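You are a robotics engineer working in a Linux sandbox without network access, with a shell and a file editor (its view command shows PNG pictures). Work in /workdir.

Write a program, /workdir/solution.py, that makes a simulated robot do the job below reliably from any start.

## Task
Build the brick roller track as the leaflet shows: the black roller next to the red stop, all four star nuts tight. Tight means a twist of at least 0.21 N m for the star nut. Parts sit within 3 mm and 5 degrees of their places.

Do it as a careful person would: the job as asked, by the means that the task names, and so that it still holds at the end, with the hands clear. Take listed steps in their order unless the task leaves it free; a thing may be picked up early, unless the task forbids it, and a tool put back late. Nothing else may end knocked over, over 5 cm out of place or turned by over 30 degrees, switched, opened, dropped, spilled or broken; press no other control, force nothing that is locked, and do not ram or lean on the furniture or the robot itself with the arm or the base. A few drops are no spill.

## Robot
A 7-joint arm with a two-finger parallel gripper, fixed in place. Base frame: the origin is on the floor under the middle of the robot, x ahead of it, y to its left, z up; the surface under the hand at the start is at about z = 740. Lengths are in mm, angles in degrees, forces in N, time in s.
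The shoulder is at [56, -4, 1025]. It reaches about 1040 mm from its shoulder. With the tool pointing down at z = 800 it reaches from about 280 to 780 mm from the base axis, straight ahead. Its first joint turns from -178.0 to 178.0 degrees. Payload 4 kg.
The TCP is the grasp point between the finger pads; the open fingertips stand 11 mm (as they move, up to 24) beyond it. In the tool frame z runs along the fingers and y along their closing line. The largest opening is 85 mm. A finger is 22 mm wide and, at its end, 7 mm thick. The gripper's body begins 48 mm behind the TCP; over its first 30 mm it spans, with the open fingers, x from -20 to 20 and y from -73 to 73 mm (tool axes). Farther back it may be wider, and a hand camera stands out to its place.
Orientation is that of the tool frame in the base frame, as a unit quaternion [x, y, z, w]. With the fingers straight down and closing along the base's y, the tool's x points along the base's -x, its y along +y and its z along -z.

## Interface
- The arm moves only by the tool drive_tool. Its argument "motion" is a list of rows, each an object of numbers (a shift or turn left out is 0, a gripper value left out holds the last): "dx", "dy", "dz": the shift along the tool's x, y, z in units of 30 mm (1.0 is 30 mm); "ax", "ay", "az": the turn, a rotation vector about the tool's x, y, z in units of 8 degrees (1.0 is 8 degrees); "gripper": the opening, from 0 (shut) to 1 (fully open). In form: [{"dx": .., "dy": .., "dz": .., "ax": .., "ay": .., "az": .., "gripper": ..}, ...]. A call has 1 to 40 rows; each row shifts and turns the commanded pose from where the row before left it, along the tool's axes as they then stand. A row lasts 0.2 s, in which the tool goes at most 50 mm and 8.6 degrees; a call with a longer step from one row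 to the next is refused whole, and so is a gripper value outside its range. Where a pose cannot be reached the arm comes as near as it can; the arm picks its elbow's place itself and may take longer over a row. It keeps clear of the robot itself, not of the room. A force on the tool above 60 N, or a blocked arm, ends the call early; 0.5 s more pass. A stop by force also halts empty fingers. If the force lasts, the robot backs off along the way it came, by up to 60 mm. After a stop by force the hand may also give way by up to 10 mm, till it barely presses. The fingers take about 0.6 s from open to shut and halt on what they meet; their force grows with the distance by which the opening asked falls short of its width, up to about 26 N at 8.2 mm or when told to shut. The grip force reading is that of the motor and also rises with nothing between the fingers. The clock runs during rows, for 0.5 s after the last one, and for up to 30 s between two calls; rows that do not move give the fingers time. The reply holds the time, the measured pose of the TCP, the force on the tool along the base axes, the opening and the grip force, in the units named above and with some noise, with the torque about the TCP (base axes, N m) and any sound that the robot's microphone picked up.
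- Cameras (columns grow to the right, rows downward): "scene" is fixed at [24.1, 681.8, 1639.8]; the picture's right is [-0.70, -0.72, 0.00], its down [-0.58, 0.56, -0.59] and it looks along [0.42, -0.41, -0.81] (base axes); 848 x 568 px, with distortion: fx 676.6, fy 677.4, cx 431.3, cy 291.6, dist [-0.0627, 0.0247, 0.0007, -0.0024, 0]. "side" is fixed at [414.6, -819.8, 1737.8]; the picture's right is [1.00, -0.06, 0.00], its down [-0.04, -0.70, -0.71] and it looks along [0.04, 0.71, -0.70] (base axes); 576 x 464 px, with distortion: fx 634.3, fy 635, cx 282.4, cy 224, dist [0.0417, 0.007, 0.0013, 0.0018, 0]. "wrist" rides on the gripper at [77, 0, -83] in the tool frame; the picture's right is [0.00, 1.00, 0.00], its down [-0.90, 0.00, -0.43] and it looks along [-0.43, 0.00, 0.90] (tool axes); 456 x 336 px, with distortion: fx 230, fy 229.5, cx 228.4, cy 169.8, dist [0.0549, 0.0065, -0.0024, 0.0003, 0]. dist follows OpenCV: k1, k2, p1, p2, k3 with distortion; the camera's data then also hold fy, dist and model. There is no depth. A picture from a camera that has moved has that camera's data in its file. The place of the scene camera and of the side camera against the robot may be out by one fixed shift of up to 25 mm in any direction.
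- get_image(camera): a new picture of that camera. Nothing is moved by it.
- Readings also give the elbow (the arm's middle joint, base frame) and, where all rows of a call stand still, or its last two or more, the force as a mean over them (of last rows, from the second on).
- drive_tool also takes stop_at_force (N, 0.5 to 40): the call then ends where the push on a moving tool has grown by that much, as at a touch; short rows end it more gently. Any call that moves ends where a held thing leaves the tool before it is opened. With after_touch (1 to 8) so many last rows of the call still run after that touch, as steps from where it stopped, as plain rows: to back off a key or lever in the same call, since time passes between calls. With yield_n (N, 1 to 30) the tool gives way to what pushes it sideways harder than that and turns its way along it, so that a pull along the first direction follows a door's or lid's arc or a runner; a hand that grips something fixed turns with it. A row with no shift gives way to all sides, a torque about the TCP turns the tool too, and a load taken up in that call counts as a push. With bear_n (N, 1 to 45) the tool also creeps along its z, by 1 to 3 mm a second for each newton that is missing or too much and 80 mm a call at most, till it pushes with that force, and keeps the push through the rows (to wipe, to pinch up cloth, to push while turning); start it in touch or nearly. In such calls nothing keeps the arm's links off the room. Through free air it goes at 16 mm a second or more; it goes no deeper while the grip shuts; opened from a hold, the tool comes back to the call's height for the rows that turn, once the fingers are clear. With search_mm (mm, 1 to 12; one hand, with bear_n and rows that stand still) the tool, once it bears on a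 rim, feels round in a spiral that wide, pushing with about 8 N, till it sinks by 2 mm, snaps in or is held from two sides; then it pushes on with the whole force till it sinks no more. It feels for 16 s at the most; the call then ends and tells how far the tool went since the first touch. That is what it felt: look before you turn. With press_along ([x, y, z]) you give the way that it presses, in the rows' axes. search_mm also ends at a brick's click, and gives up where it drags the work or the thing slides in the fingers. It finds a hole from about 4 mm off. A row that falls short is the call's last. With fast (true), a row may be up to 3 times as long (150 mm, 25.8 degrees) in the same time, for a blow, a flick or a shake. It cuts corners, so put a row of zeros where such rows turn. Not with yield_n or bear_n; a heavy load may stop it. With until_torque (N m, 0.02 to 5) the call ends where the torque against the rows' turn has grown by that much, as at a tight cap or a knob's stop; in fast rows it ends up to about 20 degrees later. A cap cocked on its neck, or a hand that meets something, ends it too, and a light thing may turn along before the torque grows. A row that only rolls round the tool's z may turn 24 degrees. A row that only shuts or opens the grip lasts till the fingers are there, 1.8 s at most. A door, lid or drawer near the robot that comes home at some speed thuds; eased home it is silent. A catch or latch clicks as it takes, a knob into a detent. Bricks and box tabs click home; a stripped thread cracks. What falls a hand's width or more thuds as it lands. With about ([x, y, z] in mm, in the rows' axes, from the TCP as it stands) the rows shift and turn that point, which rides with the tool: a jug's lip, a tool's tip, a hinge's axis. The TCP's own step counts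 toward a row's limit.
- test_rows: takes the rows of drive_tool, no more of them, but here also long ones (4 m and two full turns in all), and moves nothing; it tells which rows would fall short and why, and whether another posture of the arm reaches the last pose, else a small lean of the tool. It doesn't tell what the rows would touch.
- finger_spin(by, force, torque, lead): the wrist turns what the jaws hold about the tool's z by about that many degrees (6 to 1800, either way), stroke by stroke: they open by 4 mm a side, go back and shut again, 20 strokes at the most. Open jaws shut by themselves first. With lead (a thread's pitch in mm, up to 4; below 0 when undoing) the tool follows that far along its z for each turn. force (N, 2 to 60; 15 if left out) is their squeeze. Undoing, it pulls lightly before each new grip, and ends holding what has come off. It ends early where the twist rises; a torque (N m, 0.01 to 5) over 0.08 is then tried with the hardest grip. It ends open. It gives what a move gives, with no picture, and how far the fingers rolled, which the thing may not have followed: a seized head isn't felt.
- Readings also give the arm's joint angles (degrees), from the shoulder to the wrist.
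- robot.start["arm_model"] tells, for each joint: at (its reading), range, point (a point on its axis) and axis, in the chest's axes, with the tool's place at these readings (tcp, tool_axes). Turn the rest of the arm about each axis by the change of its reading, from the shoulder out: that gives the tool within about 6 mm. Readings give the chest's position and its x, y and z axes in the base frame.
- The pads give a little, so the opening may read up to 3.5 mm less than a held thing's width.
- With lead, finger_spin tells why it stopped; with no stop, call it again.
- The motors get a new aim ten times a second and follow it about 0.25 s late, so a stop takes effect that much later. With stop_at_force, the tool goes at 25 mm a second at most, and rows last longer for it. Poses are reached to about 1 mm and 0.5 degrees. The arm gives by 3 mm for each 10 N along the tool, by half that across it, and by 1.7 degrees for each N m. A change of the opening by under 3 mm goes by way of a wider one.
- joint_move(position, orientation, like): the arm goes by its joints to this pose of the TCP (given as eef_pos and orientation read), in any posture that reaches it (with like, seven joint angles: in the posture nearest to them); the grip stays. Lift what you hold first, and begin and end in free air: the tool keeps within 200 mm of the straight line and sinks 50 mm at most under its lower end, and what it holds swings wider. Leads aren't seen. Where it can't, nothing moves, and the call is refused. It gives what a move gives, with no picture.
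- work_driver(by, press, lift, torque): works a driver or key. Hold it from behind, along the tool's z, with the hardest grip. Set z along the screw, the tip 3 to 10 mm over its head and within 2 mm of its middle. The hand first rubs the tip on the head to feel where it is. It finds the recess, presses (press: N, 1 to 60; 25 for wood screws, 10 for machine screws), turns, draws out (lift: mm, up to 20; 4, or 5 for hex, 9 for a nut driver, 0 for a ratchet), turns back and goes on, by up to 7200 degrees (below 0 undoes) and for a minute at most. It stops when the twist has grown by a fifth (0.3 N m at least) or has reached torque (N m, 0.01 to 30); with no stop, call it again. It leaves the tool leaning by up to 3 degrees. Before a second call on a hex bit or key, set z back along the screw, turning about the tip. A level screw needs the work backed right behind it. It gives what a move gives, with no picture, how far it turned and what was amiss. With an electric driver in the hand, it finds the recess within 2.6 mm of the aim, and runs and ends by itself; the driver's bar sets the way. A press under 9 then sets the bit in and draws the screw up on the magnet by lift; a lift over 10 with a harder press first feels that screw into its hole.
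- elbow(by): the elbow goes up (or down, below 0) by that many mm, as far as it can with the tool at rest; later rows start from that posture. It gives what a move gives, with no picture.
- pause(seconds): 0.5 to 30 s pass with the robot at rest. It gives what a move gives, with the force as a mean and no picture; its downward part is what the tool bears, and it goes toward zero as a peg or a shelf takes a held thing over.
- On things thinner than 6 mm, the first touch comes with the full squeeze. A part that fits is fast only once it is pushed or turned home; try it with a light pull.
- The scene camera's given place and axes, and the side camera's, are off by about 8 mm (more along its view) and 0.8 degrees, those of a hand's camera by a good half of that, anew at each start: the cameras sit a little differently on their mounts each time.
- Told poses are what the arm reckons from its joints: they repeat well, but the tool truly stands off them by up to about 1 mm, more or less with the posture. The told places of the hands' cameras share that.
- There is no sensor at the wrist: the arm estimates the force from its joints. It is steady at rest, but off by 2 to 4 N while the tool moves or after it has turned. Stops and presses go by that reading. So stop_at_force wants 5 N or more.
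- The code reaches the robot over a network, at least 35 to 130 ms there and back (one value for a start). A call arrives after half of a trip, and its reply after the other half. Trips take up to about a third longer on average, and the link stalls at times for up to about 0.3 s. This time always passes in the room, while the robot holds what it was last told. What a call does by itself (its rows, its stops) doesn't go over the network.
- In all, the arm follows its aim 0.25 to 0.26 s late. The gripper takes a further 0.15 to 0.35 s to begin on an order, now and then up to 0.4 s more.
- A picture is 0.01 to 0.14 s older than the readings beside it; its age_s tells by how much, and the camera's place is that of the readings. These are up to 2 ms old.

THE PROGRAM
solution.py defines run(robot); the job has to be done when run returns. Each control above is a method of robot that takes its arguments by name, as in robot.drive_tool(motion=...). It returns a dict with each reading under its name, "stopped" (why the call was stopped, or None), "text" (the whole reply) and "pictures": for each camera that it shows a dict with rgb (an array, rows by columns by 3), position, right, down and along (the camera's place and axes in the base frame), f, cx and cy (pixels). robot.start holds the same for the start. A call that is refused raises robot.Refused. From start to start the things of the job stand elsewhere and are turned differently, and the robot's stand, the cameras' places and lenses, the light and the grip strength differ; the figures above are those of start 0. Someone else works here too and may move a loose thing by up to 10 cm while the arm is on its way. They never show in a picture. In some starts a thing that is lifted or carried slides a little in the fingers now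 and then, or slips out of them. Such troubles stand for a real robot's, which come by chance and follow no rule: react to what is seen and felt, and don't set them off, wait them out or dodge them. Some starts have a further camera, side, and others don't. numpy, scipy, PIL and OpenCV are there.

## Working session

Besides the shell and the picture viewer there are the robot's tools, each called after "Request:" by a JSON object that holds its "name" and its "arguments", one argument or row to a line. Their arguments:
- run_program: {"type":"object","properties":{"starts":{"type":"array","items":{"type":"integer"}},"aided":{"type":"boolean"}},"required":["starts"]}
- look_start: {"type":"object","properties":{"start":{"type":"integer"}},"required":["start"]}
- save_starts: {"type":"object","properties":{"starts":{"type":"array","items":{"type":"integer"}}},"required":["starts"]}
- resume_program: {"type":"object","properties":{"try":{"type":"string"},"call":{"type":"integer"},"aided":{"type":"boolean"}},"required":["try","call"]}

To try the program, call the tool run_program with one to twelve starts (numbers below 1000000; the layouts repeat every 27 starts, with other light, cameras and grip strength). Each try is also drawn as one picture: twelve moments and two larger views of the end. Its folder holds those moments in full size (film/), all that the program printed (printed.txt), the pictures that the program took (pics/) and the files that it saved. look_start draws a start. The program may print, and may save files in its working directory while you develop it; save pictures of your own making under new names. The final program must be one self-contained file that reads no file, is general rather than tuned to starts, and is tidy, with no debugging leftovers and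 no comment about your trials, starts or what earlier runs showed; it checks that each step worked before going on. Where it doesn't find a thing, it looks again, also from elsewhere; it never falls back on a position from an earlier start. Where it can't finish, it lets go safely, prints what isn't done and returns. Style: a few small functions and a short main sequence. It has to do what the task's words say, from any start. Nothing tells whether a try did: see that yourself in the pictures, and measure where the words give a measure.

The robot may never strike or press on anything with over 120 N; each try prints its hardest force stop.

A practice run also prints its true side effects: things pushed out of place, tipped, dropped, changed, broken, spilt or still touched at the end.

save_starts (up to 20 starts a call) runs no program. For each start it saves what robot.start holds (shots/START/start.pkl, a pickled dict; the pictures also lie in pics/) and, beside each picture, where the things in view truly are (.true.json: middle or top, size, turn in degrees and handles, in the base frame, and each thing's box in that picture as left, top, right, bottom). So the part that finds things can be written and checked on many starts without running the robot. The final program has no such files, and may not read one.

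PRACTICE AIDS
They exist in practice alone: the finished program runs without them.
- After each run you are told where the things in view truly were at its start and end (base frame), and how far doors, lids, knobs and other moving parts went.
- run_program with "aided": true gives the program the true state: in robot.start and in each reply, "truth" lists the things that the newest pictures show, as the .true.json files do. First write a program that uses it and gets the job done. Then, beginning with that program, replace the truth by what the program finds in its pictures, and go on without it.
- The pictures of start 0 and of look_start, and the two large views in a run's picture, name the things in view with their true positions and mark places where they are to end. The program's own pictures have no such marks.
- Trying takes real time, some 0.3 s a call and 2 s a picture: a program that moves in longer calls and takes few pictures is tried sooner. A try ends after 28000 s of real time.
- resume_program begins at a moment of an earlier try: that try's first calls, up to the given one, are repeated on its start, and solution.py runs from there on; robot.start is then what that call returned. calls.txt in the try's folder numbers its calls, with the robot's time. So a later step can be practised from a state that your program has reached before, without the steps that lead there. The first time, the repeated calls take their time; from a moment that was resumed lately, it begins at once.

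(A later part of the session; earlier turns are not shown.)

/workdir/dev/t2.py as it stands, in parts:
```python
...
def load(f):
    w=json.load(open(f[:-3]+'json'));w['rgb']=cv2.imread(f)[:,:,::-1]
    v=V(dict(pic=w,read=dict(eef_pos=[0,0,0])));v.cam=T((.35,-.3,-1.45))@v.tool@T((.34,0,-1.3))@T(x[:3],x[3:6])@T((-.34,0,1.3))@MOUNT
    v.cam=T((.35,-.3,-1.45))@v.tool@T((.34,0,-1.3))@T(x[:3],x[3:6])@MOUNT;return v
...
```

Request:
{"name": "run_program", "arguments": {
  "starts": [0,1,2,3],
  "aided": true
}}

```text
start 0: the program ran to its end; ended at 138 s after 131 calls; force stops 0; side effects: none; picture: runs/008_start0/film.png
truly, at the start (base frame, mm): track bed middle [578.0, 250.0, 791.0], turned -90.0 degrees; slotted side plate middle [518.0, 489.0, 760.0], turned -1.0 degrees; keeper bar middle [545.0, 537.0, 745.0], turned -2.0 degrees; guide rail middle [519.0, 590.0, 747.0], turned 0.0 degrees; slotted side plate middle [494.0, 35.0, 760.0], turned -2.0 degrees; keeper bar middle [491.0, -34.0, 745.0], turned -3.0 degrees; guide rail middle [541.0, -90.0, 747.0], turned -3.0 degrees; steel roller middle [405.0, 251.0, 759.0], turned -90.0 degrees; steel roller middle [405.0, 199.0, 759.0], turned -90.0 degrees; steel roller middle [405.0, 147.0, 759.0], turned -90.0 degrees; steel roller middle [405.0, 354.0, 759.0], turned -90.0 degrees; brake roller middle [405.0, 303.0, 759.0], turned -90.0 degrees; end stop middle [438.0, 91.0, 775.0], turned -101.0 degrees; spacer middle [719.0, 633.0, 750.0], turned -98.0 degrees; spacer middle [334.0, 89.0, 750.0], turned 170.0 degrees; spacer middle [435.0, 660.0, 750.0], turned 53.0 degrees
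truly, at the end (base frame, mm): track bed middle [578.0, 250.0, 791.0], turned -90.0 degrees; slotted side plate middle [518.0, 489.0, 760.0], turned -1.0 degrees; keeper bar middle [545.0, 537.0, 745.0], turned -2.0 degrees; guide rail middle [519.0, 590.0, 747.0], turned 0.0 degrees; slotted side plate middle [494.0, 35.0, 760.0], turned -2.0 degrees; keeper bar middle [492.0, -34.0, 745.0], turned -3.0 degrees; guide rail middle [541.0, -90.0, 747.0], turned -4.0 degrees; steel roller middle [405.0, 251.0, 759.0], turned -90.0 degrees; steel roller middle [405.0, 199.0, 759.0], turned -90.0 degrees; steel roller middle [405.0, 147.0, 759.0], turned -90.0 degrees; steel roller middle [405.0, 354.0, 759.0], turned -90.0 degrees; brake roller middle [405.0, 303.0, 759.0], turned -90.0 degrees; end stop middle [438.0, 91.0, 775.0], turned -101.0 degrees; spacer middle [719.0, 633.0, 750.0], turned -98.0 degrees; spacer middle [334.0, 89.0, 750.0], turned 170.0 degrees; spacer middle [435.0, 660.0, 750.0], turned 53.0 degrees
slotted F-0.9 25.6 [-1  0 24] y-2 t0 w16.0|[-1  0 24] y-2 t0 w16.0|[ 0  0 24] y-2 t0 w16.0|[-2  0 24] y-2 t0 w16.0|[-1  0 25] y-2 t0 w16.0|[-1  1 24] y-2 t0 w16.0
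keeper  F-2.7 26.1 [-1  0 22] y-3 t0 w16.0|[-2  0 21] y-3 t0 w16.0|[-2  0 21] y-3 t0 w16.0|[-2  0 21] y-3 t0 w16.0|[-2  0 22] y-3 t0 w16.0|[-2  0 21] y-3 t0 w16.0
guide r F-1.7 25.2 [-2  1 19] y-3 t0 w17.9|[-2  0 19] y-3 t0 w17.9|[-1  0 19] y-3 t0 w17.9|[-2  0 19] y-3 t0 w17.9|[-2  0 19] y-3 t0 w17.9|[-1  0 19] y-3 t0 w17.9
spacer F-0.4 25.6 [-1  0 16] y170 t0 w17.9|[-1  0 17] y170 t0 w17.9|[-1  0 16] y170 t0 w17.9|[-2  0 16] y170 t0 w17.9|[-1  1 16] y170 t0 w17.9|[-1  0 16] y170 t0 w17.9
end sto F-0.3 25.7 [-2  0 40] y-101 t1 w16.0|[-1  0 40] y-101 t1 w16.0|[-1  1 40] y-101 t1 w16.0|[-1  0 39] y-101 t1 w16.0|[-1  0 39] y-101 t1 w16.0|[-1  0 40] y-101 t1 w16.0

start 1: the program ran to its end; ended at 87 s after 79 calls; force stops 1, the hardest at 60 N; side effects: none; picture: runs/008_start1/film.png
truly, at the start (base frame, mm): track bed middle [715.0, 169.0, 791.0], turned -91.0 degrees; slotted side plate middle [646.0, 372.0, 760.0], turned -1.0 degrees; keeper bar middle [635.0, 437.0, 745.0], turned -2.0 degrees; guide rail middle [664.0, 500.0, 747.0], turned 8.0 degrees; slotted side plate middle [636.0, -61.0, 760.0], turned 2.0 degrees; keeper bar middle [616.0, -115.0, 745.0], turned -6.0 degrees; guide rail middle [647.0, -186.0, 747.0], turned -1.0 degrees; steel roller middle [555.0, 151.0, 759.0], turned -90.0 degrees; steel roller middle [555.0, 99.0, 759.0], turned -90.0 degrees; steel roller middle [555.0, 47.0, 759.0], turned -90.0 degrees; steel roller middle [555.0, 254.0, 759.0], turned -90.0 degrees; brake roller middle [555.0, 203.0, 759.0], turned -90.0 degrees; end stop middle [545.0, -12.0, 775.0], turned -79.0 degrees; spacer middle [581.0, 312.0, 750.0], turned -80.0 degrees; spacer middle [675.0, -244.0, 750.0], turned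 28.0 degrees; spacer middle [819.0, 428.0, 750.0], turned 14.0 degrees
truly, at the end (base frame, mm): track bed middle [715.0, 169.0, 791.0], turned -91.0 degrees; slotted side plate middle [646.0, 372.0, 760.0], turned -1.0 degrees; keeper bar middle [635.0, 437.0, 745.0], turned -2.0 degrees; guide rail middle [664.0, 500.0, 747.0], turned 8.0 degrees; slotted side plate middle [636.0, -61.0, 760.0], turned 2.0 degrees; keeper bar middle [616.0, -115.0, 745.0], turned -6.0 degrees; guide rail middle [706.0, -201.0, 747.0], turned -2.0 degrees; steel roller middle [557.0, 150.0, 759.0], turned -90.0 degrees; steel roller middle [555.0, 99.0, 759.0], turned -90.0 degrees; steel roller middle [555.0, 47.0, 759.0], turned -90.0 degrees; steel roller middle [557.0, 254.0, 759.0], turned 90.0 degrees; brake roller middle [556.0, 202.0, 759.0], turned -90.0 degrees; end stop middle [545.0, -12.0, 775.0], turned -79.0 degrees; spacer middle [582.0, 312.0, 750.0], turned -80.0 degrees; spacer middle [675.0, -244.0, 750.0], turned 28.0 degrees; spacer middle [819.0, 428.0, 750.0], turned 14.0 degrees
stopped slotted side plate stopped in row 2: the force on the tool 
stopped keeper bar stopped in row 2: the force on the tool 
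MOVED2 guide rail [ 647. -186.  747.] -1.0 [706.0, -201.0, 747.0] 34.9
spacer F-4.7 23.2 [ 1  0 14] y-80 t0 w17.8|[ 1  0 15] y-80 t0 w17.8|[ 1  0 14] y-80 t0 w17.8|[ 1  0 14] y-80 t0 w17.8|[ 1  0 14] y-80 t0 w17.8|[ 1  0 14] y-80 t0 w17.8
end sto F-3.5 23.9 [ 0  0 40] y-79 t1 w16.1|[ 0  0 39] y-79 t1 w16.1|[ 0  0 39] y-79 t1 w16.1|[ 0  0 39] y-79 t0 w16.1|[-1  0 40] y-79 t0 w16.1|[-1  0 40] y-79 t0 w16.1

start 2: the program ran to its end; ended at 144 s after 131 calls; force stops 0; side effects: none; picture: runs/008_start2/film.png
truly, at the start (base frame, mm): track bed middle [628.0, 200.0, 791.0], turned -90.0 degrees; slotted side plate middle [554.0, 419.0, 760.0], turned 0.0 degrees; keeper bar middle [553.0, 465.0, 745.0], turned 0.0 degrees; guide rail middle [523.0, 529.0, 747.0], turned 179.0 degrees; slotted side plate middle [552.0, -31.0, 760.0], turned 4.0 degrees; keeper bar middle [571.0, -80.0, 745.0], turned 2.0 degrees; guide rail middle [535.0, -135.0, 747.0], turned 3.0 degrees; steel roller middle [455.0, 201.0, 759.0], turned -90.0 degrees; steel roller middle [455.0, 149.0, 759.0], turned -90.0 degrees; steel roller middle [455.0, 97.0, 759.0], turned -90.0 degrees; steel roller middle [455.0, 304.0, 759.0], turned -90.0 degrees; brake roller middle [455.0, 253.0, 759.0], turned -90.0 degrees; end stop middle [421.0, 28.0, 775.0], turned -75.0 degrees; spacer middle [447.0, 360.0, 750.0], turned 104.0 degrees; spacer middle [513.0, -185.0, 750.0], turned -85.0 degrees; spacer middle [719.0, 593.0, 750.0], turned -7.0 degrees
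truly, at the end (base frame, mm): track bed middle [628.0, 200.0, 791.0], turned -90.0 degrees; slotted side plate middle [554.0, 419.0, 760.0], turned 0.0 degrees; keeper bar middle [553.0, 465.0, 745.0], turned 0.0 degrees; guide rail middle [523.0, 529.0, 747.0], turned 179.0 degrees; slotted side plate middle [552.0, -31.0, 760.0], turned 4.0 degrees; keeper bar middle [571.0, -80.0, 745.0], turned 2.0 degrees; guide rail middle [535.0, -135.0, 747.0], turned 3.0 degrees; steel roller middle [455.0, 201.0, 759.0], turned -90.0 degrees; steel roller middle [455.0, 149.0, 759.0], turned -90.0 degrees; steel roller middle [455.0, 97.0, 759.0], turned -90.0 degrees; steel roller middle [455.0, 304.0, 759.0], turned -90.0 degrees; brake roller middle [455.0, 253.0, 759.0], turned -90.0 degrees; end stop middle [420.0, 28.0, 775.0], turned -75.0 degrees; spacer middle [447.0, 360.0, 750.0], turned 104.0 degrees; spacer middle [510.0, -185.0, 750.0], turned -86.0 degrees; spacer middle [719.0, 593.0, 750.0], turned -7.0 degrees
slotted F-4.2 20.2 [-1  0 25] y4 t0 w16.0|[-2  1 24] y4 t0 w16.0|[-1  0 25] y4 t0 w16.0|[-1  1 26] y4 t0 w16.0|[-1  0 25] y4 t0 w16.0|[-1  0 24] y4 t0 w16.0
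keeper  F-0.9 19.9 [-1  0 22] y2 t0 w16.0|[-1  0 22] y2 t0 w16.0|[-1  1 22] y2 t0 w16.0|[-2  1 22] y2 t0 w16.0|[-1  1 22] y2 t0 w16.0|[-2  0 22] y2 t0 w16.0
guide r F-0.8 19.6 [-2  1 20] y3 t0 w18.0|[-2  1 20] y3 t0 w18.0|[-1  0 20] y3 t0 w18.0|[-2  0 20] y3 t0 w18.0|[-2  1 20] y3 t0 w18.0|[-2  1 20] y3 t0 w18.0
spacer F1.2 19.6 [ 0 -1 17] y-86 t0 w18.0|[ 0  0 17] y-86 t0 w18.0|[ 0 -1 17] y-86 t0 w18.0|[ 0 -1 16] y-86 t0 w18.0|[ 0 -1 17] y-86 t0 w18.0|[ 0 -1 17] y-86 t0 w18.0
end sto F-1.8 20.2 [ 0  0 41] y-75 t1 w16.0|[-1  0 40] y-75 t1 w16.0|[-1  0 40] y-75 t1 w16.0|[ 0  0 40] y-75 t1 w16.0|[ 0  0 40] y-75 t1 w16.0|[-1  1 40] y-75 t0 w16.0

start 3: the program ran to its end; ended at 128 s after 114 calls; force stops 0; side effects: none; picture: runs/008_start3/film.png
truly, at the start (base frame, mm): track bed middle [620.0, 272.0, 791.0], turned -91.0 degrees; slotted side plate middle [548.0, 525.0, 760.0], turned 0.0 degrees; keeper bar middle [601.0, 566.0, 745.0], turned 0.0 degrees; guide rail middle [446.0, 742.0, 747.0], turned -99.0 degrees; slotted side plate middle [668.0, -130.0, 760.0], turned 178.0 degrees; keeper bar middle [570.0, 17.0, 745.0], turned -3.0 degrees; guide rail middle [551.0, -33.0, 747.0], turned 0.0 degrees; steel roller middle [455.0, 301.0, 759.0], turned -90.0 degrees; steel roller middle [455.0, 249.0, 759.0], turned -90.0 degrees; steel roller middle [455.0, 197.0, 759.0], turned -90.0 degrees; steel roller middle [455.0, 404.0, 759.0], turned -90.0 degrees; brake roller middle [455.0, 353.0, 759.0], turned -90.0 degrees; end stop middle [418.0, 133.0, 775.0], turned -96.0 degrees; spacer middle [595.0, 722.0, 750.0], turned -144.0 degrees; spacer middle [406.0, 80.0, 750.0], turned 81.0 degrees; spacer middle [499.0,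 473.0, 750.0], turned 160.0 degrees
truly, at the end (base frame, mm): track bed middle [620.0, 272.0, 791.0], turned -91.0 degrees; slotted side plate middle [548.0, 525.0, 760.0], turned 0.0 degrees; keeper bar middle [601.0, 566.0, 745.0], turned 0.0 degrees; guide rail middle [446.0, 742.0, 747.0], turned -99.0 degrees; slotted side plate middle [663.0, -119.0, 760.0], turned 178.0 degrees; keeper bar middle [570.0, 17.0, 745.0], turned -3.0 degrees; guide rail middle [552.0, -32.0, 747.0], turned 0.0 degrees; steel roller middle [455.0, 301.0, 759.0], turned -90.0 degrees; steel roller middle [455.0, 249.0, 759.0], turned -90.0 degrees; steel roller middle [455.0, 197.0, 759.0], turned -90.0 degrees; steel roller middle [455.0, 404.0, 759.0], turned -90.0 degrees; brake roller middle [455.0, 353.0, 759.0], turned -90.0 degrees; end stop middle [419.0, 134.0, 775.0], turned -96.0 degrees; spacer middle [595.0, 722.0, 750.0], turned -144.0 degrees; spacer middle [407.0, 80.0, 750.0], turned 81.0 degrees; spacer middle [499.0, 473.0, 750.0], turned 160.0 degrees
slotted F-5.9 28.8 [-1  1 24] y178 t0 w16.1|[-1  1 24] y178 t0 w16.1|[-1  1 24] y178 t0 w16.1|[-1  1 25] y178 t0 w16.1|[-1  0 25] y178 t0 w16.1|[-1  1 24] y178 t0 w16.1
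stopped keeper bar stopped in row 2: the force on the tool 
guide r F-1.4 28.7 [ 0  1 18] y0 t0 w18.0|[ 0  0 18] y0 t0 w18.0|[-1  1 18] y0 t0 w18.0|[-1  0 19] y0 t0 w18.0|[ 0  0 18] y0 t0 w18.0|[ 0  1 19] y0 t0 w18.0
spacer F-3.4 28.3 [ 0  1 14] y81 t0 w18.0|[ 0  0 14] y81 t0 w18.0|[ 0  0 15] y81 t0 w18.0|[ 0  1 15] y81 t0 w18.0|[ 0  1 15] y81 t0 w18.0|[-1  0 15] y81 t0 w18.0
end sto F-1.3 28.4 [ 0  1 38] y-96 t1 w16.1|[ 0  1 38] y-96 t1 w16.1|[ 1  0 37] y-96 t1 w16.1|[ 0  1 37] y-96 t0 w16.1|[ 0  1 38] y-96 t0 w16.1|[ 0  1 38] y-96 t0 w16.1
```

```bash
cd /workdir/runs/008_start1; head -c 2500 calls.txt; grep -n -i "force" calls.txt | head
```

```text
1 1.6 s drive_tool
2 1.7 s get_image
3 4.2 s drive_tool
4 4.2 s get_image
5 6.6 s drive_tool
6 6.7 s get_image
7 7.5 s drive_tool
8 7.6 s get_image
9 8.4 s drive_tool
10 8.5 s get_image
11 9.3 s drive_tool
12 9.4 s get_image
13 10.2 s drive_tool
14 10.3 s get_image
15 14.1 s drive_tool
16 14.2 s get_image
17 17.6 s drive_tool
18 17.8 s get_image
19 19.1 s drive_tool
20 19.2 s get_image
21 20.5 s drive_tool
22 21.6 s drive_tool
23 26.6 s drive_tool
24 26.7 s get_image
25 27.8 s drive_tool
26 27.9 s get_image
27 29.2 s drive_tool
28 31.4 s drive_tool
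29 33.4 s drive_tool
30 33.5 s get_image
31 34.9 s drive_tool
32 35.0 s get_image
33 36.2 s drive_tool
34 39.6 s drive_tool
35 39.7 s get_image
36 41.1 s drive_tool
37 41.2 s get_image
38 43.0 s drive_tool
39 45.4 s drive_tool
40 46.6 s drive_tool
41 46.7 s get_image
42 48.1 s drive_tool
43 48.2 s get_image
44 48.3 s get_image
45 49.9 s drive_tool
46 50.0 s get_image
47 52.0 s drive_tool
48 52.0 s get_image
49 53.6 s drive_tool
50 53.8 s get_image
51 53.9 s get_image
52 55.3 s drive_tool
53 55.4 s get_image
54 58.8 s drive_tool
55 60.8 s drive_tool
56 62.2 s drive_tool
57 65.6 s drive_tool
58 65.7 s get_image
59 66.9 s drive_tool
60 67.0 s get_image
61 68.9 s drive_tool
62 70.9 s drive_tool
63 72.1 s drive_tool
64 72.2 s get_image
65 73.6 s drive_tool
66 73.7 s get_image
67 73.8 s get_image
68 75.4 s drive_tool
69 75.5 s get_image
70 77.3 s drive_tool
71 77.4 s get_image
72 79.0 s drive_tool
73 79.1 s get_image
74 79.2 s get_image
75 80.7 s drive_tool
76 80.8 s get_image
77 83.8 s drive_tool
78 85.6 s drive_tool
79 86.6 s drive_tool
```

View /workdir/runs/008_start1/film.png

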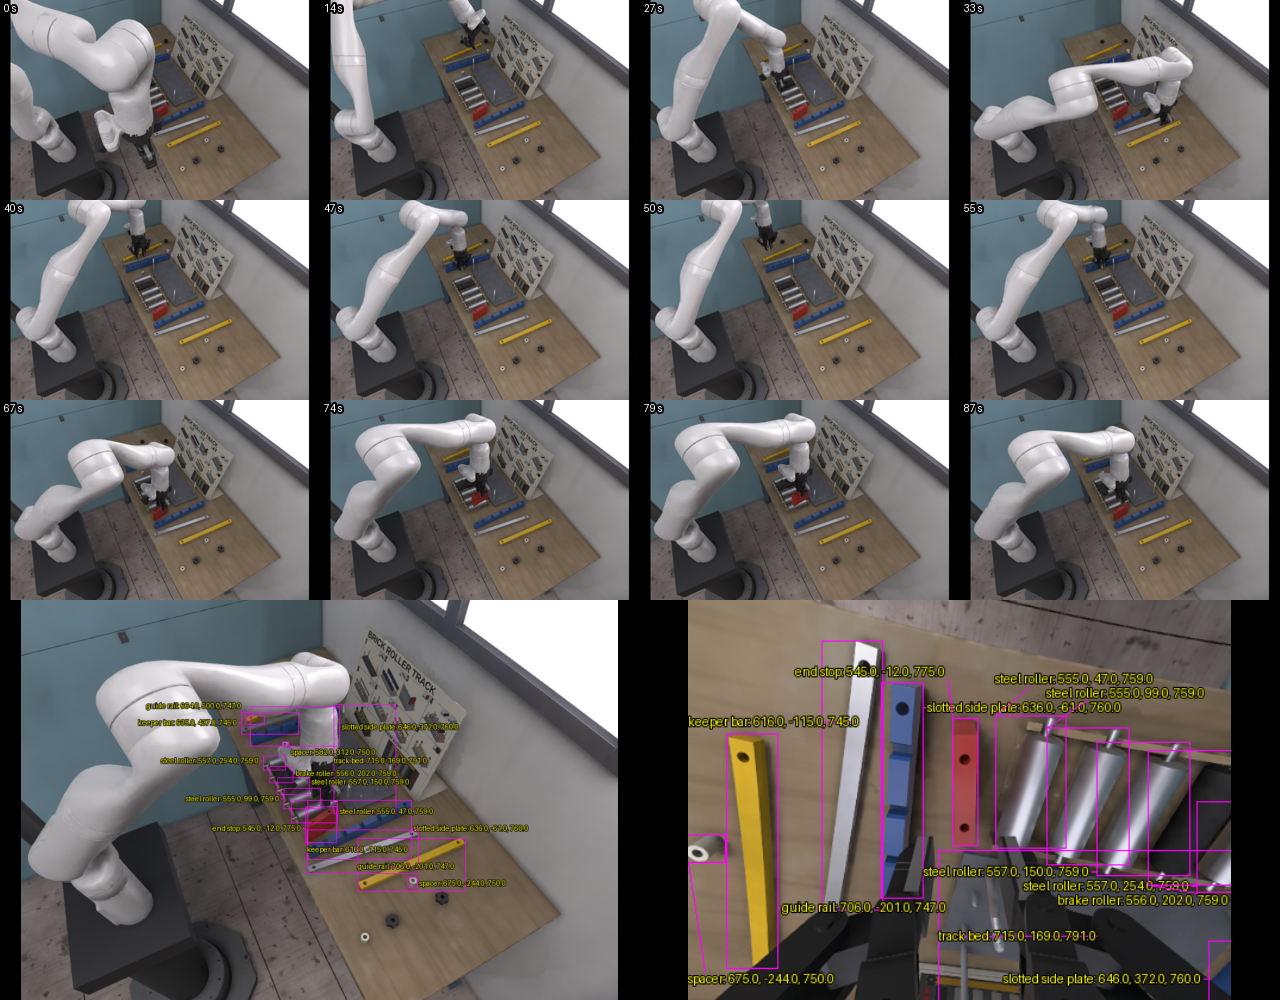

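```bash
cd /workdir; python - <<'E'
import pickle,numpy as np
for s in range(4):
    L=pickle.load(open(f'runs/008_start{s}/log.pkl','rb'))
    for l in L[:9]:
        r=l.get('read')
        if r: print(s,l['tag'],r['eef_pos'],r['joint angles'],r['elbow'],(r['stopped'] or '')[:200])
for s in range(27):
    r=pickle.load(open(f'shots/{s}/start.pkl','rb')); print(s,r['eef_pos'],r['orientation'],r['joint angles'],r['chest position'])
print(r['arm_model'])
E
```

```text
0 start [460.1, 2.2, 1034.0] [-47.8, 47.8, -98.1, 91.6, 47.5, 94.9, 131.1] [257.0, -235.8, 1311.9] 
0 survey [399.9, -200.0, 1060.1] [-77.6, 49.7, -104.3, 88.8, 49.2, 101.7, 139.1] [115.2, -312.2, 1302.0] 
0 survey [449.9, 80.0, 1060.3] [-37.5, 42.4, -95.1, 88.3, 42.5, 94.6, 124.9] [274.0, -179.9, 1340.1] 
0 survey [449.1, 329.9, 1059.5] [8.2, 46.1, -77.0, 65.7, 45.2, 97.8, 107.9] [357.0, 33.0, 1321.0] 
0 survey [380.1, 559.4, 1059.6] [55.7, 60.4, -62.1, 11.5, 56.9, 113.7, 123.0] [272.1, 295.2, 1238.0] 
0 survey [479.9, 520.0, 1080.7] [35.8, 40.5, -46.5, 57.5, 45.7, 73.9, -45.7] [283.1, 152.0, 1348.0] 
0 survey [559.5, 249.6, 1089.9] [3.1, 23.8, -45.4, 81.2, 35.9, 64.4, -49.1] [225.9, 1.9, 1412.0] 
0 survey [558.6, -120.8, 1080.0] [-42.1, 14.3, -38.7, 92.6, 18.3, 52.8, -21.9] [130.0, -71.9, 1434.0] 
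1 start [355.1, -291.9, 1113.3] [-27.2, 14.1, 24.0, 78.7, -5.7, 88.4, -129.2] [151.0, -53.0, 1432.0] 
1 survey [400.1, -200.2, 1059.1] [4.0, 14.0, 44.6, 91.5, -9.8, 78.6, -158.5] [166.1, 0.1, 1432.0] 
1 survey [449.0, 79.8, 1059.7] [54.5, 16.6, 57.4, 91.4, -14.1, 79.7, -175.7] [140.0, 97.0, 1426.1] 
1 survey [449.6, 330.0, 1059.5] [75.4, 59.4, 109.1, 68.8, -65.3, 116.4, -175.3] [166.0, 350.1, 1234.0] 
1 survey [446.1, 337.5, 1059.0] [75.7, 60.4, 110.6, 68.5, -67.1, 117.6, -175.2] [165.0, 354.0, 1227.1] 
1 survey [446.2, 337.4, 1058.8] [75.7, 60.5, 110.6, 68.5, -67.1, 117.6, -175.7] [165.0, 354.0, 1227.1] 
1 survey [446.6, 338.5, 1057.8] [75.9, 60.4, 110.6, 69.0, -67.3, 117.2, -175.5] [164.0, 354.1, 1226.9] 
1 survey [446.0, 339.8, 1057.7] [75.9, 60.5, 110.5, 68.9, -67.4, 117.2, -175.8] [163.1, 354.9, 1227.0] 
2 start [459.7, 28.2, 1084.3] [-44.7, 38.1, -91.3, 84.0, 38.4, 95.4, 137.3] [233.0, -188.0, 1360.1] 
2 survey [399.8, -200.0, 1060.1] [-80.0, 42.6, -96.0, 88.9, 42.7, 94.8, 146.2] [95.7, -277.8, 1339.0] 
2 survey [449.6, 80.0, 1059.9] [-38.0, 37.0, -88.1, 88.3, 37.3, 90.2, 130.6] [249.0, -162.1, 1364.9] 
2 survey [450.3, 330.7, 1059.9] [9.4, 43.4, -70.6, 65.2, 40.6, 95.6, 111.2] [342.9, 37.0, 1334.0] 
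2 survey [379.7, 559.9, 1059.5] [56.1, 60.1, -57.8, 11.4, 53.2, 113.5, 123.4] [268.9, 296.0, 1239.2] 
2 survey [479.9, 520.5, 1080.6] [38.6, 38.7, -38.7, 57.4, 39.7, 71.7, -43.3] [267.0, 157.0, 1356.2] 
2 survey [559.1, 249.7, 1089.9] [8.0, 21.9, -36.9, 81.1, 30.9, 62.8, -45.3] [213.1, 15.1, 1417.0] 
2 survey [559.0, -120.3, 1079.8] [-32.4, 12.5, -25.8, 92.7, 12.9, 51.9, -17.6] [131.9, -53.1, 1436.0] 
3 start [372.1, 306.2, 1071.5] [39.3, 17.7, -6.8, 80.7, 2.0, 81.7, 133.7] [162.1, 77.0, 1426.0] 
3 survey [400.3, -200.4, 1059.8] [-68.8, 18.8, -52.1, 89.0, 14.9, 79.5, 175.7] [100.2, -125.0, 1425.0] 
3 survey [450.4, 80.3, 1059.8] [-30.1, 21.4, -58.8, 88.4, 18.3, 80.5, 150.3] [184.1, -81.9, 1418.8] 
3 survey [450.0, 329.9, 1059.4] [14.7, 36.2, -51.2, 65.7, 27.2, 89.7, 120.2] [298.0, 55.1, 1367.1] 
3 survey [380.2, 559.6, 1059.5] [56.6, 58.8, -41.8, 11.6, 38.0, 112.3, 125.2] [263.0, 294.8, 1246.0] 
3 survey [479.7, 520.0, 1079.8] [46.9, 35.2, -18.8, 58.2, 25.0, 67.4, -35.9] [229.0, 172.0, 1370.2] 
3 survey [559.9, 250.3, 1089.4] [25.0, 18.6, -11.1, 81.7, 18.5, 59.1, -36.7] [182.9, 51.0, 1424.1] 
3 survey [559.7, -120.7, 1079.8] [-8.6, 11.0, 3.7, 93.2, 3.5, 51.4, -9.6] [138.9, -17.0, 1438.0] 
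0 [460.1, 2.2, 1034.0] [0.0, 1.0, 0.0, 0.0] [-47.8, 47.8, -98.1, 91.6, 47.5, 94.9, 131.1] [0.1, 0.0, 1024.7]
1 [355.1, -291.9, 1113.3] [-0.001, 1.0, 0.0, 0.0] [-27.2, 14.1, 24.0, 78.7, -5.7, 88.4, -129.2] [0.2, -0.1, 1024.7]
2 [459.7, 28.2, 1084.3] [0.0, 1.0, 0.001, 0.001] [-44.7, 38.1, -91.3, 84.0, 38.4, 95.4, 137.3] [-0.1, -0.0, 1024.9]
3 [372.1, 306.2, 1071.5] [0.002, 1.0, 0.001, -0.001] [39.3, 17.7, -6.8, 80.7, 2.0, 81.7, 133.7] [-0.1, -0.1, 1024.8]
4 [446.3, -110.9, 1120.4] [-0.001, 1.0, 0.0, 0.0] [-1.4, 12.0, 19.2, 79.8, -3.9, 88.9, -159.6] [0.0, -0.0, 1024.7]
5 [248.6, 345.2, 1059.4] [0.0, 1.0, 0.0, 0.0] [59.0, 11.9, -2.7, 90.5, 0.6, 77.6, 118.2] [-0.0, 0.1, 1024.7]
6 [454.6, -71.2, 1076.7] [0.001, 1.0, -0.001, -0.001] [8.0, 12.6, 23.6, 87.2, -5.0, 81.3, -164.2] [-0.0, 0.0, 1024.9]
7 [449.2, -98.0, 1122.2] [0.0, 1.0, 0.0, 0.0] [-0.7, 11.9, 17.7, 79.4, -3.6, 89.3, -161.8] [0.0, 0.0, 1024.7]
8 [509.9, 3.7, 1043.6] [0.001, 1.0, 0.0, 0.0] [-37.8, 33.8, -66.6, 81.1, 30.8, 84.9, 152.1] [-0.1, -0.0, 1024.9]
9 [420.1, 186.8, 1025.3] [-0.001, 1.0, 0.0, 0.0] [-1.2, 18.8, -38.5, 92.3, 12.0, 73.2, 140.8] [-0.1, -0.1, 1024.6]
10 [459.8, 0.7, 1060.3] [0.0, 1.0, 0.0, 0.0] [-48.5, 42.9, -95.2, 87.8, 42.9, 95.2, 136.2] [0.0, 0.2, 1024.8]
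11 [451.5, -85.0, 1049.9] [-0.001, 1.0, 0.0, 0.0] [10.7, 13.7, 29.7, 91.5, -6.9, 76.7, -160.0] [0.1, 0.1, 1024.9]
12 [394.4, 306.0, 1028.7] [0.003, 1.0, 0.002, -0.001] [36.9, 21.0, -7.6, 83.9, 2.6, 75.2, 135.0] [0.1, 0.1, 1024.9]
13 [441.8, 126.9, 1109.4] [0.0, 1.0, 0.001, -0.001] [-26.8, 25.6, -71.3, 79.4, 24.0, 91.7, 138.0] [-0.1, -0.1, 1024.9]
14 [445.4, -8.7, 1035.7] [0.0, 1.0, 0.0, 0.001] [123.2, -44.0, 80.4, 97.0, 43.2, 91.5, 135.0] [0.1, 0.1, 1024.9]
15 [450.3, 106.9, 1128.6] [-0.002, 1.0, 0.0, 0.001] [-24.1, 20.8, -59.2, 75.9, 17.9, 92.9, 147.7] [-0.1, 0.1, 1024.7]
16 [441.7, 76.3, 1059.2] [0.0, 1.0, 0.0, 0.0] [-35.3, 23.0, -66.9, 90.0, 21.3, 81.1, 146.8] [0.0, -0.2, 1024.9]
17 [453.9, -67.3, 1066.5] [-0.001, 1.0, 0.0, 0.0] [-140.9, -41.3, -81.4, 87.0, -41.3, 97.9, -124.6] [-0.1, 0.1, 1024.8]
18 [457.2, 181.2, 1054.2] [0.0, 1.0, 0.001, 0.001] [-6.2, 23.8, -46.1, 82.6, 17.1, 80.7, 139.8] [0.0, 0.0, 1024.9]
19 [341.6, -307.5, 1078.5] [0.001, 1.0, 0.001, 0.0] [-47.6, 14.6, 0.2, 83.4, -0.1, 82.0, -132.3] [-0.0, -0.0, 1024.7]
20 [451.1, 88.9, 1037.8] [-0.001, 1.0, 0.0, 0.0] [-30.9, 25.2, -64.2, 91.0, 23.1, 78.4, 144.2] [-0.1, 0.2, 1024.7]
21 [444.8, 108.1, 1127.9] [0.0, 1.0, 0.0, 0.0] [-24.0, 19.7, -58.2, 76.9, 16.7, 92.3, 148.1] [0.0, 0.1, 1024.8]
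22 [461.0, 249.3, 1104.8] [0.0, 1.0, -0.001, -0.001] [19.1, 23.6, -21.1, 67.4, 8.3, 90.5, 141.5] [-0.1, 0.2, 1024.9]
23 [419.6, -172.7, 1100.2] [0.0, 1.0, 0.0, 0.0] [0.8, 12.5, 34.5, 84.0, -7.1, 85.6, -146.4] [-0.0, 0.1, 1024.9]
24 [384.4, 252.0, 1127.5] [0.0, 1.0, 0.001, -0.001] [34.7, 13.4, -4.0, 76.1, 0.8, 90.5, 141.5] [-0.1, 0.1, 1024.9]
25 [419.9, 345.0, 1075.2] [-0.001, 1.0, 0.0, 0.0] [42.8, 26.1, -1.3, 67.3, 0.6, 86.7, 136.0] [0.1, 0.0, 1024.8]
26 [440.7, -318.0, 1056.4] [-0.001, 1.0, -0.001, 0.0] [-26.5, 26.4, 22.6, 71.6, -9.8, 83.8, -131.9] [0.1, -0.0, 1025.0]
{'at': [-26.52, 26.4, 22.58, 71.59, -9.82, 83.8, -131.92], 'range': [[-175.0, 175.0], [-126.0, 126.0], [-175.0, 175.0], [2.0, 145.0], [-175.0, 175.0], [-117.0, 117.0], [-175.0, 175.0]], 'point': [[60.0, 0.0, -128.4], [57.6, -4.8, 0.0], [138.4, -52.3, 188.4], [226.7, -89.8, 375.8], [370.0, -239.5, 352.5], [440.6, -317.7, 341.2], [440.7, -317.9, 173.7]], 'axis': [[0.0, 0.0, 1.0], [0.4465, 0.8948, 0.0], [-0.3978, 0.1985, -0.8957], [0.72, 0.6726, -0.1707], [-0.6652, 0.7391, 0.1066], [0.7432, 0.6691, -0.0011], [-0.0001, 0.0018, 1.0]], 'slides': [False, False, False, False, False, False, False], 'tcp': [440.7, -318.1, 31.7], 'tool_axes': [[-1.0, -0.0013, -0.0001], [-0.0013, 1.0, -0.0018], [0.0001, -0.0018, -1.0]]}
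```

```bash
cd /workdir; cat > dev/arm0.py <<'E'
import numpy as np, pickle
from scipy.spatial.transform import Rotation
np.set_printoptions(precision=2,suppress=True,linewidth=200)
TABLE=740.; SHOULDER=np.array([60.,0,1025])
def frame(at=(0,0,0),turn=(0,0,0)):
    m=np.eye(4); m[:3,:3]=Rotation.from_rotvec(turn,degrees=True).as_matrix(); m[:3,3]=at; return m
def parts_of(m): return m[:3,3],Rotation.from_matrix(m[:3,:3]).as_rotvec(degrees=True)
inv=np.linalg.inv
def hand_at(at,yaw,tilt=0): return frame(at,(0,0,yaw))@frame(turn=(0,180+tilt,0))
def raised(m,h): return frame((0,0,h))@m
def bearing(p): return np.degrees(np.arctan2(p[1]-SHOULDER[1],p[0]-SHOULDER[0]))
def heading(m):
    az=bearing(m[:3,3]); yaw=np.degrees(np.arctan2(-m[0,1],m[1,1]))
    return az+(yaw-az-40)%360-320
def line(a,b,step=45,far=False):
    spin=heading(b)-heading(a) if far else 0
    tilt=parts_of(inv(frame(turn=(0,0,spin))@a)@b)[1]
    n=int(max(1,np.ceil(np.linalg.norm(b[:3,3]-a[:3,3])/step),np.ceil((abs(spin)+np.linalg.norm(tilt))/8)))
    out=[]
    for k in np.arange(1,n+1)/n:
        m=frame(turn=(0,0,spin*k))@a@frame(turn=tilt*k); m[:3,3]=a[:3,3]*(1-k)+b[:3,3]*k; out.append(m)
    return out
def rows_for(poses):
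    rows=[]
    for a,b in zip(poses,poses[1:]):
        p,t=parts_of(inv(a)@b); rows.append(dict(zip(('dx','dy','dz','ax','ay','az'),np.r_[p/30,t/8].tolist())))
    return rows
def tip(w): return 24-57*(1-np.sqrt(1-((w/2-6)/57)**2))
class Arm:
    def __init__(s,robot): s.robot=robot; s.r=robot.start; s.log=[]; s.verbose=False
    @property
    def pose(s): return frame(s.r['eef_pos'],Rotation.from_quat(s.r['orientation']).as_rotvec(degrees=True))
    def follow(s,poses,grip=None,rest=0,**kw):
        rows=rows_for([s.pose]+list(poses))+[{'dx':0} for _ in range(rest)]
        if grip is not None: rows[0]['gripper']=grip/85
        for i in range(0,len(rows),40):
            s.r=s.robot.drive_tool(motion=rows[i:i+40],**kw)
            if s.verbose or (s.r['stopped'] and not kw): s.show()
            if s.r['stopped']: return False
        return True
    def show(s,tag=''):
        r=s.r; print(tag,r['time'],r['eef_pos'],'F',r['wrist_force'],'T',r['ft_torque'],'w',r['width'],r['grasp_force'],'j',np.round(r['joint angles']).astype(int).tolist(),(r['stopped'] or '')[:150])
    def go(s,b,step=45,far=False,**kw): return s.follow(line(s.pose,b,step,far),**kw)
    def grip(s,w): return s.follow([],grip=w,rest=1)
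    def home(s):
        goal=hand_at((450,0,1080),-180,10)
        s.go(raised(s.pose,max(0,1100-s.pose[2,3])))
        s.r=s.robot.joint_move(position=goal[:3,3].tolist(),orientation=Rotation.from_matrix(goal[:3,:3]).as_quat().tolist(),like=[0,10,0,90,0,70,0])
    def pic(s,tag='',c='wrist'):
        r=s.robot.get_image(camera=c); P=r['pictures'][c]
        s.log.append(dict(cam=c,tag=tag,pic=P,truth=r.get('truth'),read={k:v for k,v in s.r.items() if k not in('pictures','truth')}))
        return r
    def save(s): pickle.dump(s.log,open('log.pkl','wb'))
E
cat > solution.py <<'E'
import sys; sys.path.insert(0,'/workdir/dev')
from arm0 import *
def things(r):
    t=r['truth']; return t['things'] if isinstance(t,dict) else t
def run(robot):
    a=Arm(robot)
    a.log.append(dict(cam='wrist',tag='start',pic=robot.start['pictures']['wrist'],truth=robot.start.get('truth'),read={k:v for k,v in robot.start.items() if k not in('pictures',)}))
    try: a.home()
    except robot.Refused as e: print('REFUSED',e); return
    a.show('home')
    for r,tilt,azs in((420,10,(-22,5,32,59)),(560,28,(59,32,5,-22))):
        for az in azs:
            a.go(hand_at((60+r*np.cos(np.radians(az)),r*np.sin(np.radians(az)),1070),az-180,tilt),rest=2); a.pic('survey')
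    T0=things(a.pic('scene','scene'))
    bed=[t for t in T0 if t['name']=='track bed'][0]['centre']
    for dx,dy,z,yaw,tilt in[(-40,-30,940,-90,30),(-110,0,960,-180,25),(-40,30,940,-270,30),(-80,0,950,-180,5),(-60,0,950,-10,0)]:
        if yaw==-10: a.go(hand_at((bed[0]-100,bed[1],1000),-90,0),far=True)
        a.go(hand_at((bed[0]+dx,bed[1]+dy,z),yaw,tilt),far=True,rest=2); a.pic('calib')
    a.save()
    mid=hand_at((450,100,950),-90)
    a.go(mid,far=True)
    def near(name,c):
        L=[t for t in things(robot.get_image(camera='scene')) if t['name']==name]
        return min(L,key=lambda t:np.linalg.norm(np.array(t['centre'])-c)) if L else None
    for name,w in (('slotted side plate',16),('keeper bar',16),('spacer',18),('end stop',16)):
        L=[t for t in T0 if t['name']==name]
        if not L: continue
        t=min(L,key=lambda t:np.hypot(t['centre'][0]-60,t['centre'][1]))
        c=np.array(t['centre'])
        if np.hypot(c[0]-60,c[1])>660: continue
        az=bearing(c)
        yaw=t['yaw']+(90 if name=='end stop' else 0)
        yaw=(yaw-az+170)%180-170+az
        top=t['foot_top_z'][1]; z=max(743,top-20)+tip(w)
        H=hand_at((c[0],c[1],z),yaw)
        a.go(raised(a.pose,930-a.pose[2,3])); a.go(raised(H,930-z),grip=w+14,far=True,rest=2)
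        bad=False
        for h in(930,top+110,top+70,top+30):
            a.go(raised(H,h-z),rest=2)
            t2=near(name,c)
            if t2 is None or np.linalg.norm(np.array(t2['centre'])-c)>1.5:
                print('MOVED',name,h-top,c,t['yaw'],t2 and (t2['centre'],t2['yaw'])); bad=True; break
        if bad: continue
        if not a.go(H,step=15,stop_at_force=15): a.show('stopped '+name); continue
        a.grip(0); a.pic('grip '+name)
        out=[]
        for k,dp in enumerate([(0,0,40),(0,0,130),(-40,80,150),(40,-80,150),(0,0,130),(0,0,60)]):
            a.go(frame(dp)@H,rest=2)
            t2=near(name,a.pose[:3,3])
            if t2: out.append(np.r_[(inv(a.pose)@np.r_[t2['centre'],1])[:3],(t2['yaw']-t['yaw']+90)%180-90,t2['tilt'],a.r['width']])
            if k in(1,4): a.pic(name)
        out=np.array(out)
        if len(out) and (np.ptp(out,axis=0).max()>2.2 or abs(out[0,0])>3): print('SLIP',name,out.round().astype(int).tolist())
        a.go(H,step=15,stop_at_force=10)
        a.grip(w+14); a.go(raised(H,930-z))
    a.save()
E
```

```text
(no output)
```

Request:
{"name": "run_program", "arguments": {
  "starts": [1,14,17],
  "aided": true
}}

```text
start 1: the program ran to its end; ended at 161 s after 151 calls; force stops 0; side effects: none; picture: runs/009_start1/film.png
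truly, at the start (base frame, mm): track bed middle [715.0, 169.0, 791.0], turned -91.0 degrees; slotted side plate middle [646.0, 372.0, 760.0], turned -1.0 degrees; keeper bar middle [635.0, 437.0, 745.0], turned -2.0 degrees; guide rail middle [664.0, 500.0, 747.0], turned 8.0 degrees; slotted side plate middle [636.0, -61.0, 760.0], turned 2.0 degrees; keeper bar middle [616.0, -115.0, 745.0], turned -6.0 degrees; guide rail middle [647.0, -186.0, 747.0], turned -1.0 degrees; steel roller middle [555.0, 151.0, 759.0], turned -90.0 degrees; steel roller middle [555.0, 99.0, 759.0], turned -90.0 degrees; steel roller middle [555.0, 47.0, 759.0], turned -90.0 degrees; steel roller middle [555.0, 254.0, 759.0], turned -90.0 degrees; brake roller middle [555.0, 203.0, 759.0], turned -90.0 degrees; end stop middle [545.0, -12.0, 775.0], turned -79.0 degrees; spacer middle [581.0, 312.0, 750.0], turned -80.0 degrees; spacer middle [675.0, -244.0, 750.0], turned 28.0 degrees; spacer middle [819.0, 428.0, 750.0], turned 14.0 degrees
truly, at the end (base frame, mm): track bed middle [715.0, 169.0, 791.0], turned -91.0 degrees; slotted side plate middle [646.0, 372.0, 760.0], turned -1.0 degrees; keeper bar middle [635.0, 437.0, 745.0], turned -2.0 degrees; guide rail middle [664.0, 500.0, 747.0], turned 8.0 degrees; slotted side plate middle [636.0, -61.0, 760.0], turned 2.0 degrees; keeper bar middle [615.0, -115.0, 745.0], turned -6.0 degrees; guide rail middle [647.0, -186.0, 747.0], turned -1.0 degrees; steel roller middle [555.0, 151.0, 759.0], turned -90.0 degrees; steel roller middle [555.0, 99.0, 759.0], turned -90.0 degrees; steel roller middle [555.0, 47.0, 759.0], turned -90.0 degrees; steel roller middle [555.0, 254.0, 759.0], turned -90.0 degrees; brake roller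 middle [555.0, 203.0, 759.0], turned -90.0 degrees; end stop middle [545.0, -12.0, 775.0], turned -79.0 degrees; spacer middle [582.0, 313.0, 750.0], turned -80.0 degrees; spacer middle [675.0, -244.0, 750.0], turned 28.0 degrees; spacer middle [819.0, 428.0, 750.0], turned 14.0 degrees
home 8.6 [450.3, 0.1, 1079.9] F [1.2, -4.2, 2.8] T [0.39, 0.19, -0.3] w 85.0 0.1 j [-9, 4, -10, 97, 1, 69, -1]

start 14: the program ran to its end; ended at 154 s after 151 calls; force stops 0; side effects: none; picture: runs/009_start14/film.png
truly, at the start (base frame, mm): track bed middle [569.0, 237.0, 791.0], turned -89.0 degrees; slotted side plate middle [478.0, 474.0, 760.0], turned -5.0 degrees; keeper bar middle [505.0, 533.0, 745.0], turned -1.0 degrees; guide rail middle [503.0, 582.0, 747.0], turned -2.0 degrees; slotted side plate middle [501.0, 30.0, 760.0], turned 2.0 degrees; keeper bar middle [479.0, -17.0, 745.0], turned -2.0 degrees; guide rail middle [551.0, -75.0, 747.0], turned -5.0 degrees; steel roller middle [405.0, 251.0, 759.0], turned -90.0 degrees; steel roller middle [405.0, 199.0, 759.0], turned -90.0 degrees; steel roller middle [405.0, 147.0, 759.0], turned -90.0 degrees; steel roller middle [405.0, 354.0, 759.0], turned -90.0 degrees; brake roller middle [405.0, 303.0, 759.0], turned -90.0 degrees; end stop middle [417.0, 105.0, 775.0], turned -90.0 degrees; spacer middle [631.0, 739.0, 750.0], turned 63.0 degrees; spacer middle [413.0, -220.0, 750.0], turned 88.0 degrees; spacer middle [753.0, 651.0, 750.0], turned 10.0 degrees
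truly, at the end (base frame, mm): track bed middle [569.0, 237.0, 791.0], turned -89.0 degrees; slotted side plate middle [478.0, 474.0, 760.0], turned -5.0 degrees; keeper bar middle [505.0, 533.0, 745.0], turned -1.0 degrees; guide rail middle [503.0, 582.0, 747.0], turned -2.0 degrees; slotted side plate middle [501.0, 30.0, 760.0], turned 2.0 degrees; keeper bar middle [479.0, -18.0, 745.0], turned -2.0 degrees; guide rail middle [551.0, -75.0, 747.0], turned -5.0 degrees; steel roller middle [405.0, 251.0, 759.0], turned -90.0 degrees; steel roller middle [405.0, 199.0, 759.0], turned -90.0 degrees; steel roller middle [405.0, 147.0, 759.0], turned -90.0 degrees; steel roller middle [405.0, 354.0, 759.0], turned -90.0 degrees; brake roller middle [405.0, 303.0, 759.0], turned -90.0 degrees; end stop middle [416.0, 104.0, 775.0], turned -90.0 degrees; spacer middle [631.0, 739.0, 750.0], turned 63.0 degrees; spacer middle [413.0, -219.0, 750.0], turned 88.0 degrees; spacer middle [753.0, 651.0, 750.0], turned 10.0 degrees
home 8.7 [450.1, -0.1, 1079.5] F [0.7, 2.0, -0.5] T [0.04, -0.02, 0.13] w 85.1 0.0 j [-1, 4, -1, 97, 0, 69, 0]

start 17: the program ran to its end; ended at 155 s after 151 calls; force stops 0; side effects: none; picture: runs/009_start17/film.png
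truly, at the start (base frame, mm): track bed middle [622.0, 265.0, 791.0], turned -91.0 degrees; slotted side plate middle [543.0, 468.0, 760.0], turned 3.0 degrees; keeper bar middle [543.0, 527.0, 745.0], turned 4.0 degrees; guide rail middle [548.0, 575.0, 747.0], turned 0.0 degrees; slotted side plate middle [574.0, 7.0, 760.0], turned 0.0 degrees; keeper bar middle [541.0, -39.0, 745.0], turned 1.0 degrees; guide rail middle [606.0, -89.0, 747.0], turned -5.0 degrees; steel roller middle [455.0, 251.0, 759.0], turned -90.0 degrees; steel roller middle [455.0, 199.0, 759.0], turned -90.0 degrees; steel roller middle [455.0, 147.0, 759.0], turned -90.0 degrees; steel roller middle [455.0, 354.0, 759.0], turned -90.0 degrees; brake roller middle [455.0, 303.0, 759.0], turned -90.0 degrees; end stop middle [415.0, 61.0, 775.0], turned -92.0 degrees; spacer middle [429.0, 767.0, 750.0], turned 57.0 degrees; spacer middle [496.0, 89.0, 750.0], turned -178.0 degrees; spacer middle [414.0, 618.0, 750.0], turned 95.0 degrees
truly, at the end (base frame, mm): track bed middle [622.0, 265.0, 791.0], turned -91.0 degrees; slotted side plate middle [543.0, 468.0, 760.0], turned 3.0 degrees; keeper bar middle [543.0, 527.0, 745.0], turned 4.0 degrees; guide rail middle [548.0, 575.0, 747.0], turned 0.0 degrees; slotted side plate middle [574.0, 8.0, 760.0], turned 0.0 degrees; keeper bar middle [542.0, -39.0, 745.0], turned 1.0 degrees; guide rail middle [606.0, -89.0, 747.0], turned -5.0 degrees; steel roller middle [455.0, 251.0, 759.0], turned -90.0 degrees; steel roller middle [455.0, 199.0, 759.0], turned -90.0 degrees; steel roller middle [455.0, 147.0, 759.0], turned -90.0 degrees; steel roller middle [455.0, 354.0, 759.0], turned -90.0 degrees; brake roller middle [455.0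, 303.0, 759.0], turned -90.0 degrees; end stop middle [415.0, 61.0, 775.0], turned -92.0 degrees; spacer middle [429.0, 767.0, 750.0], turned 57.0 degrees; spacer middle [495.0, 88.0, 750.0], turned -178.0 degrees; spacer middle [414.0, 618.0, 750.0], turned 95.0 degrees
home 9.2 [450.7, -0.4, 1079.5] F [2.4, 1.8, -0.1] T [-0.48, 0.3, 0.06] w 85.2 0.0 j [-10, 4, -11, 97, 1, 69, -1]
```

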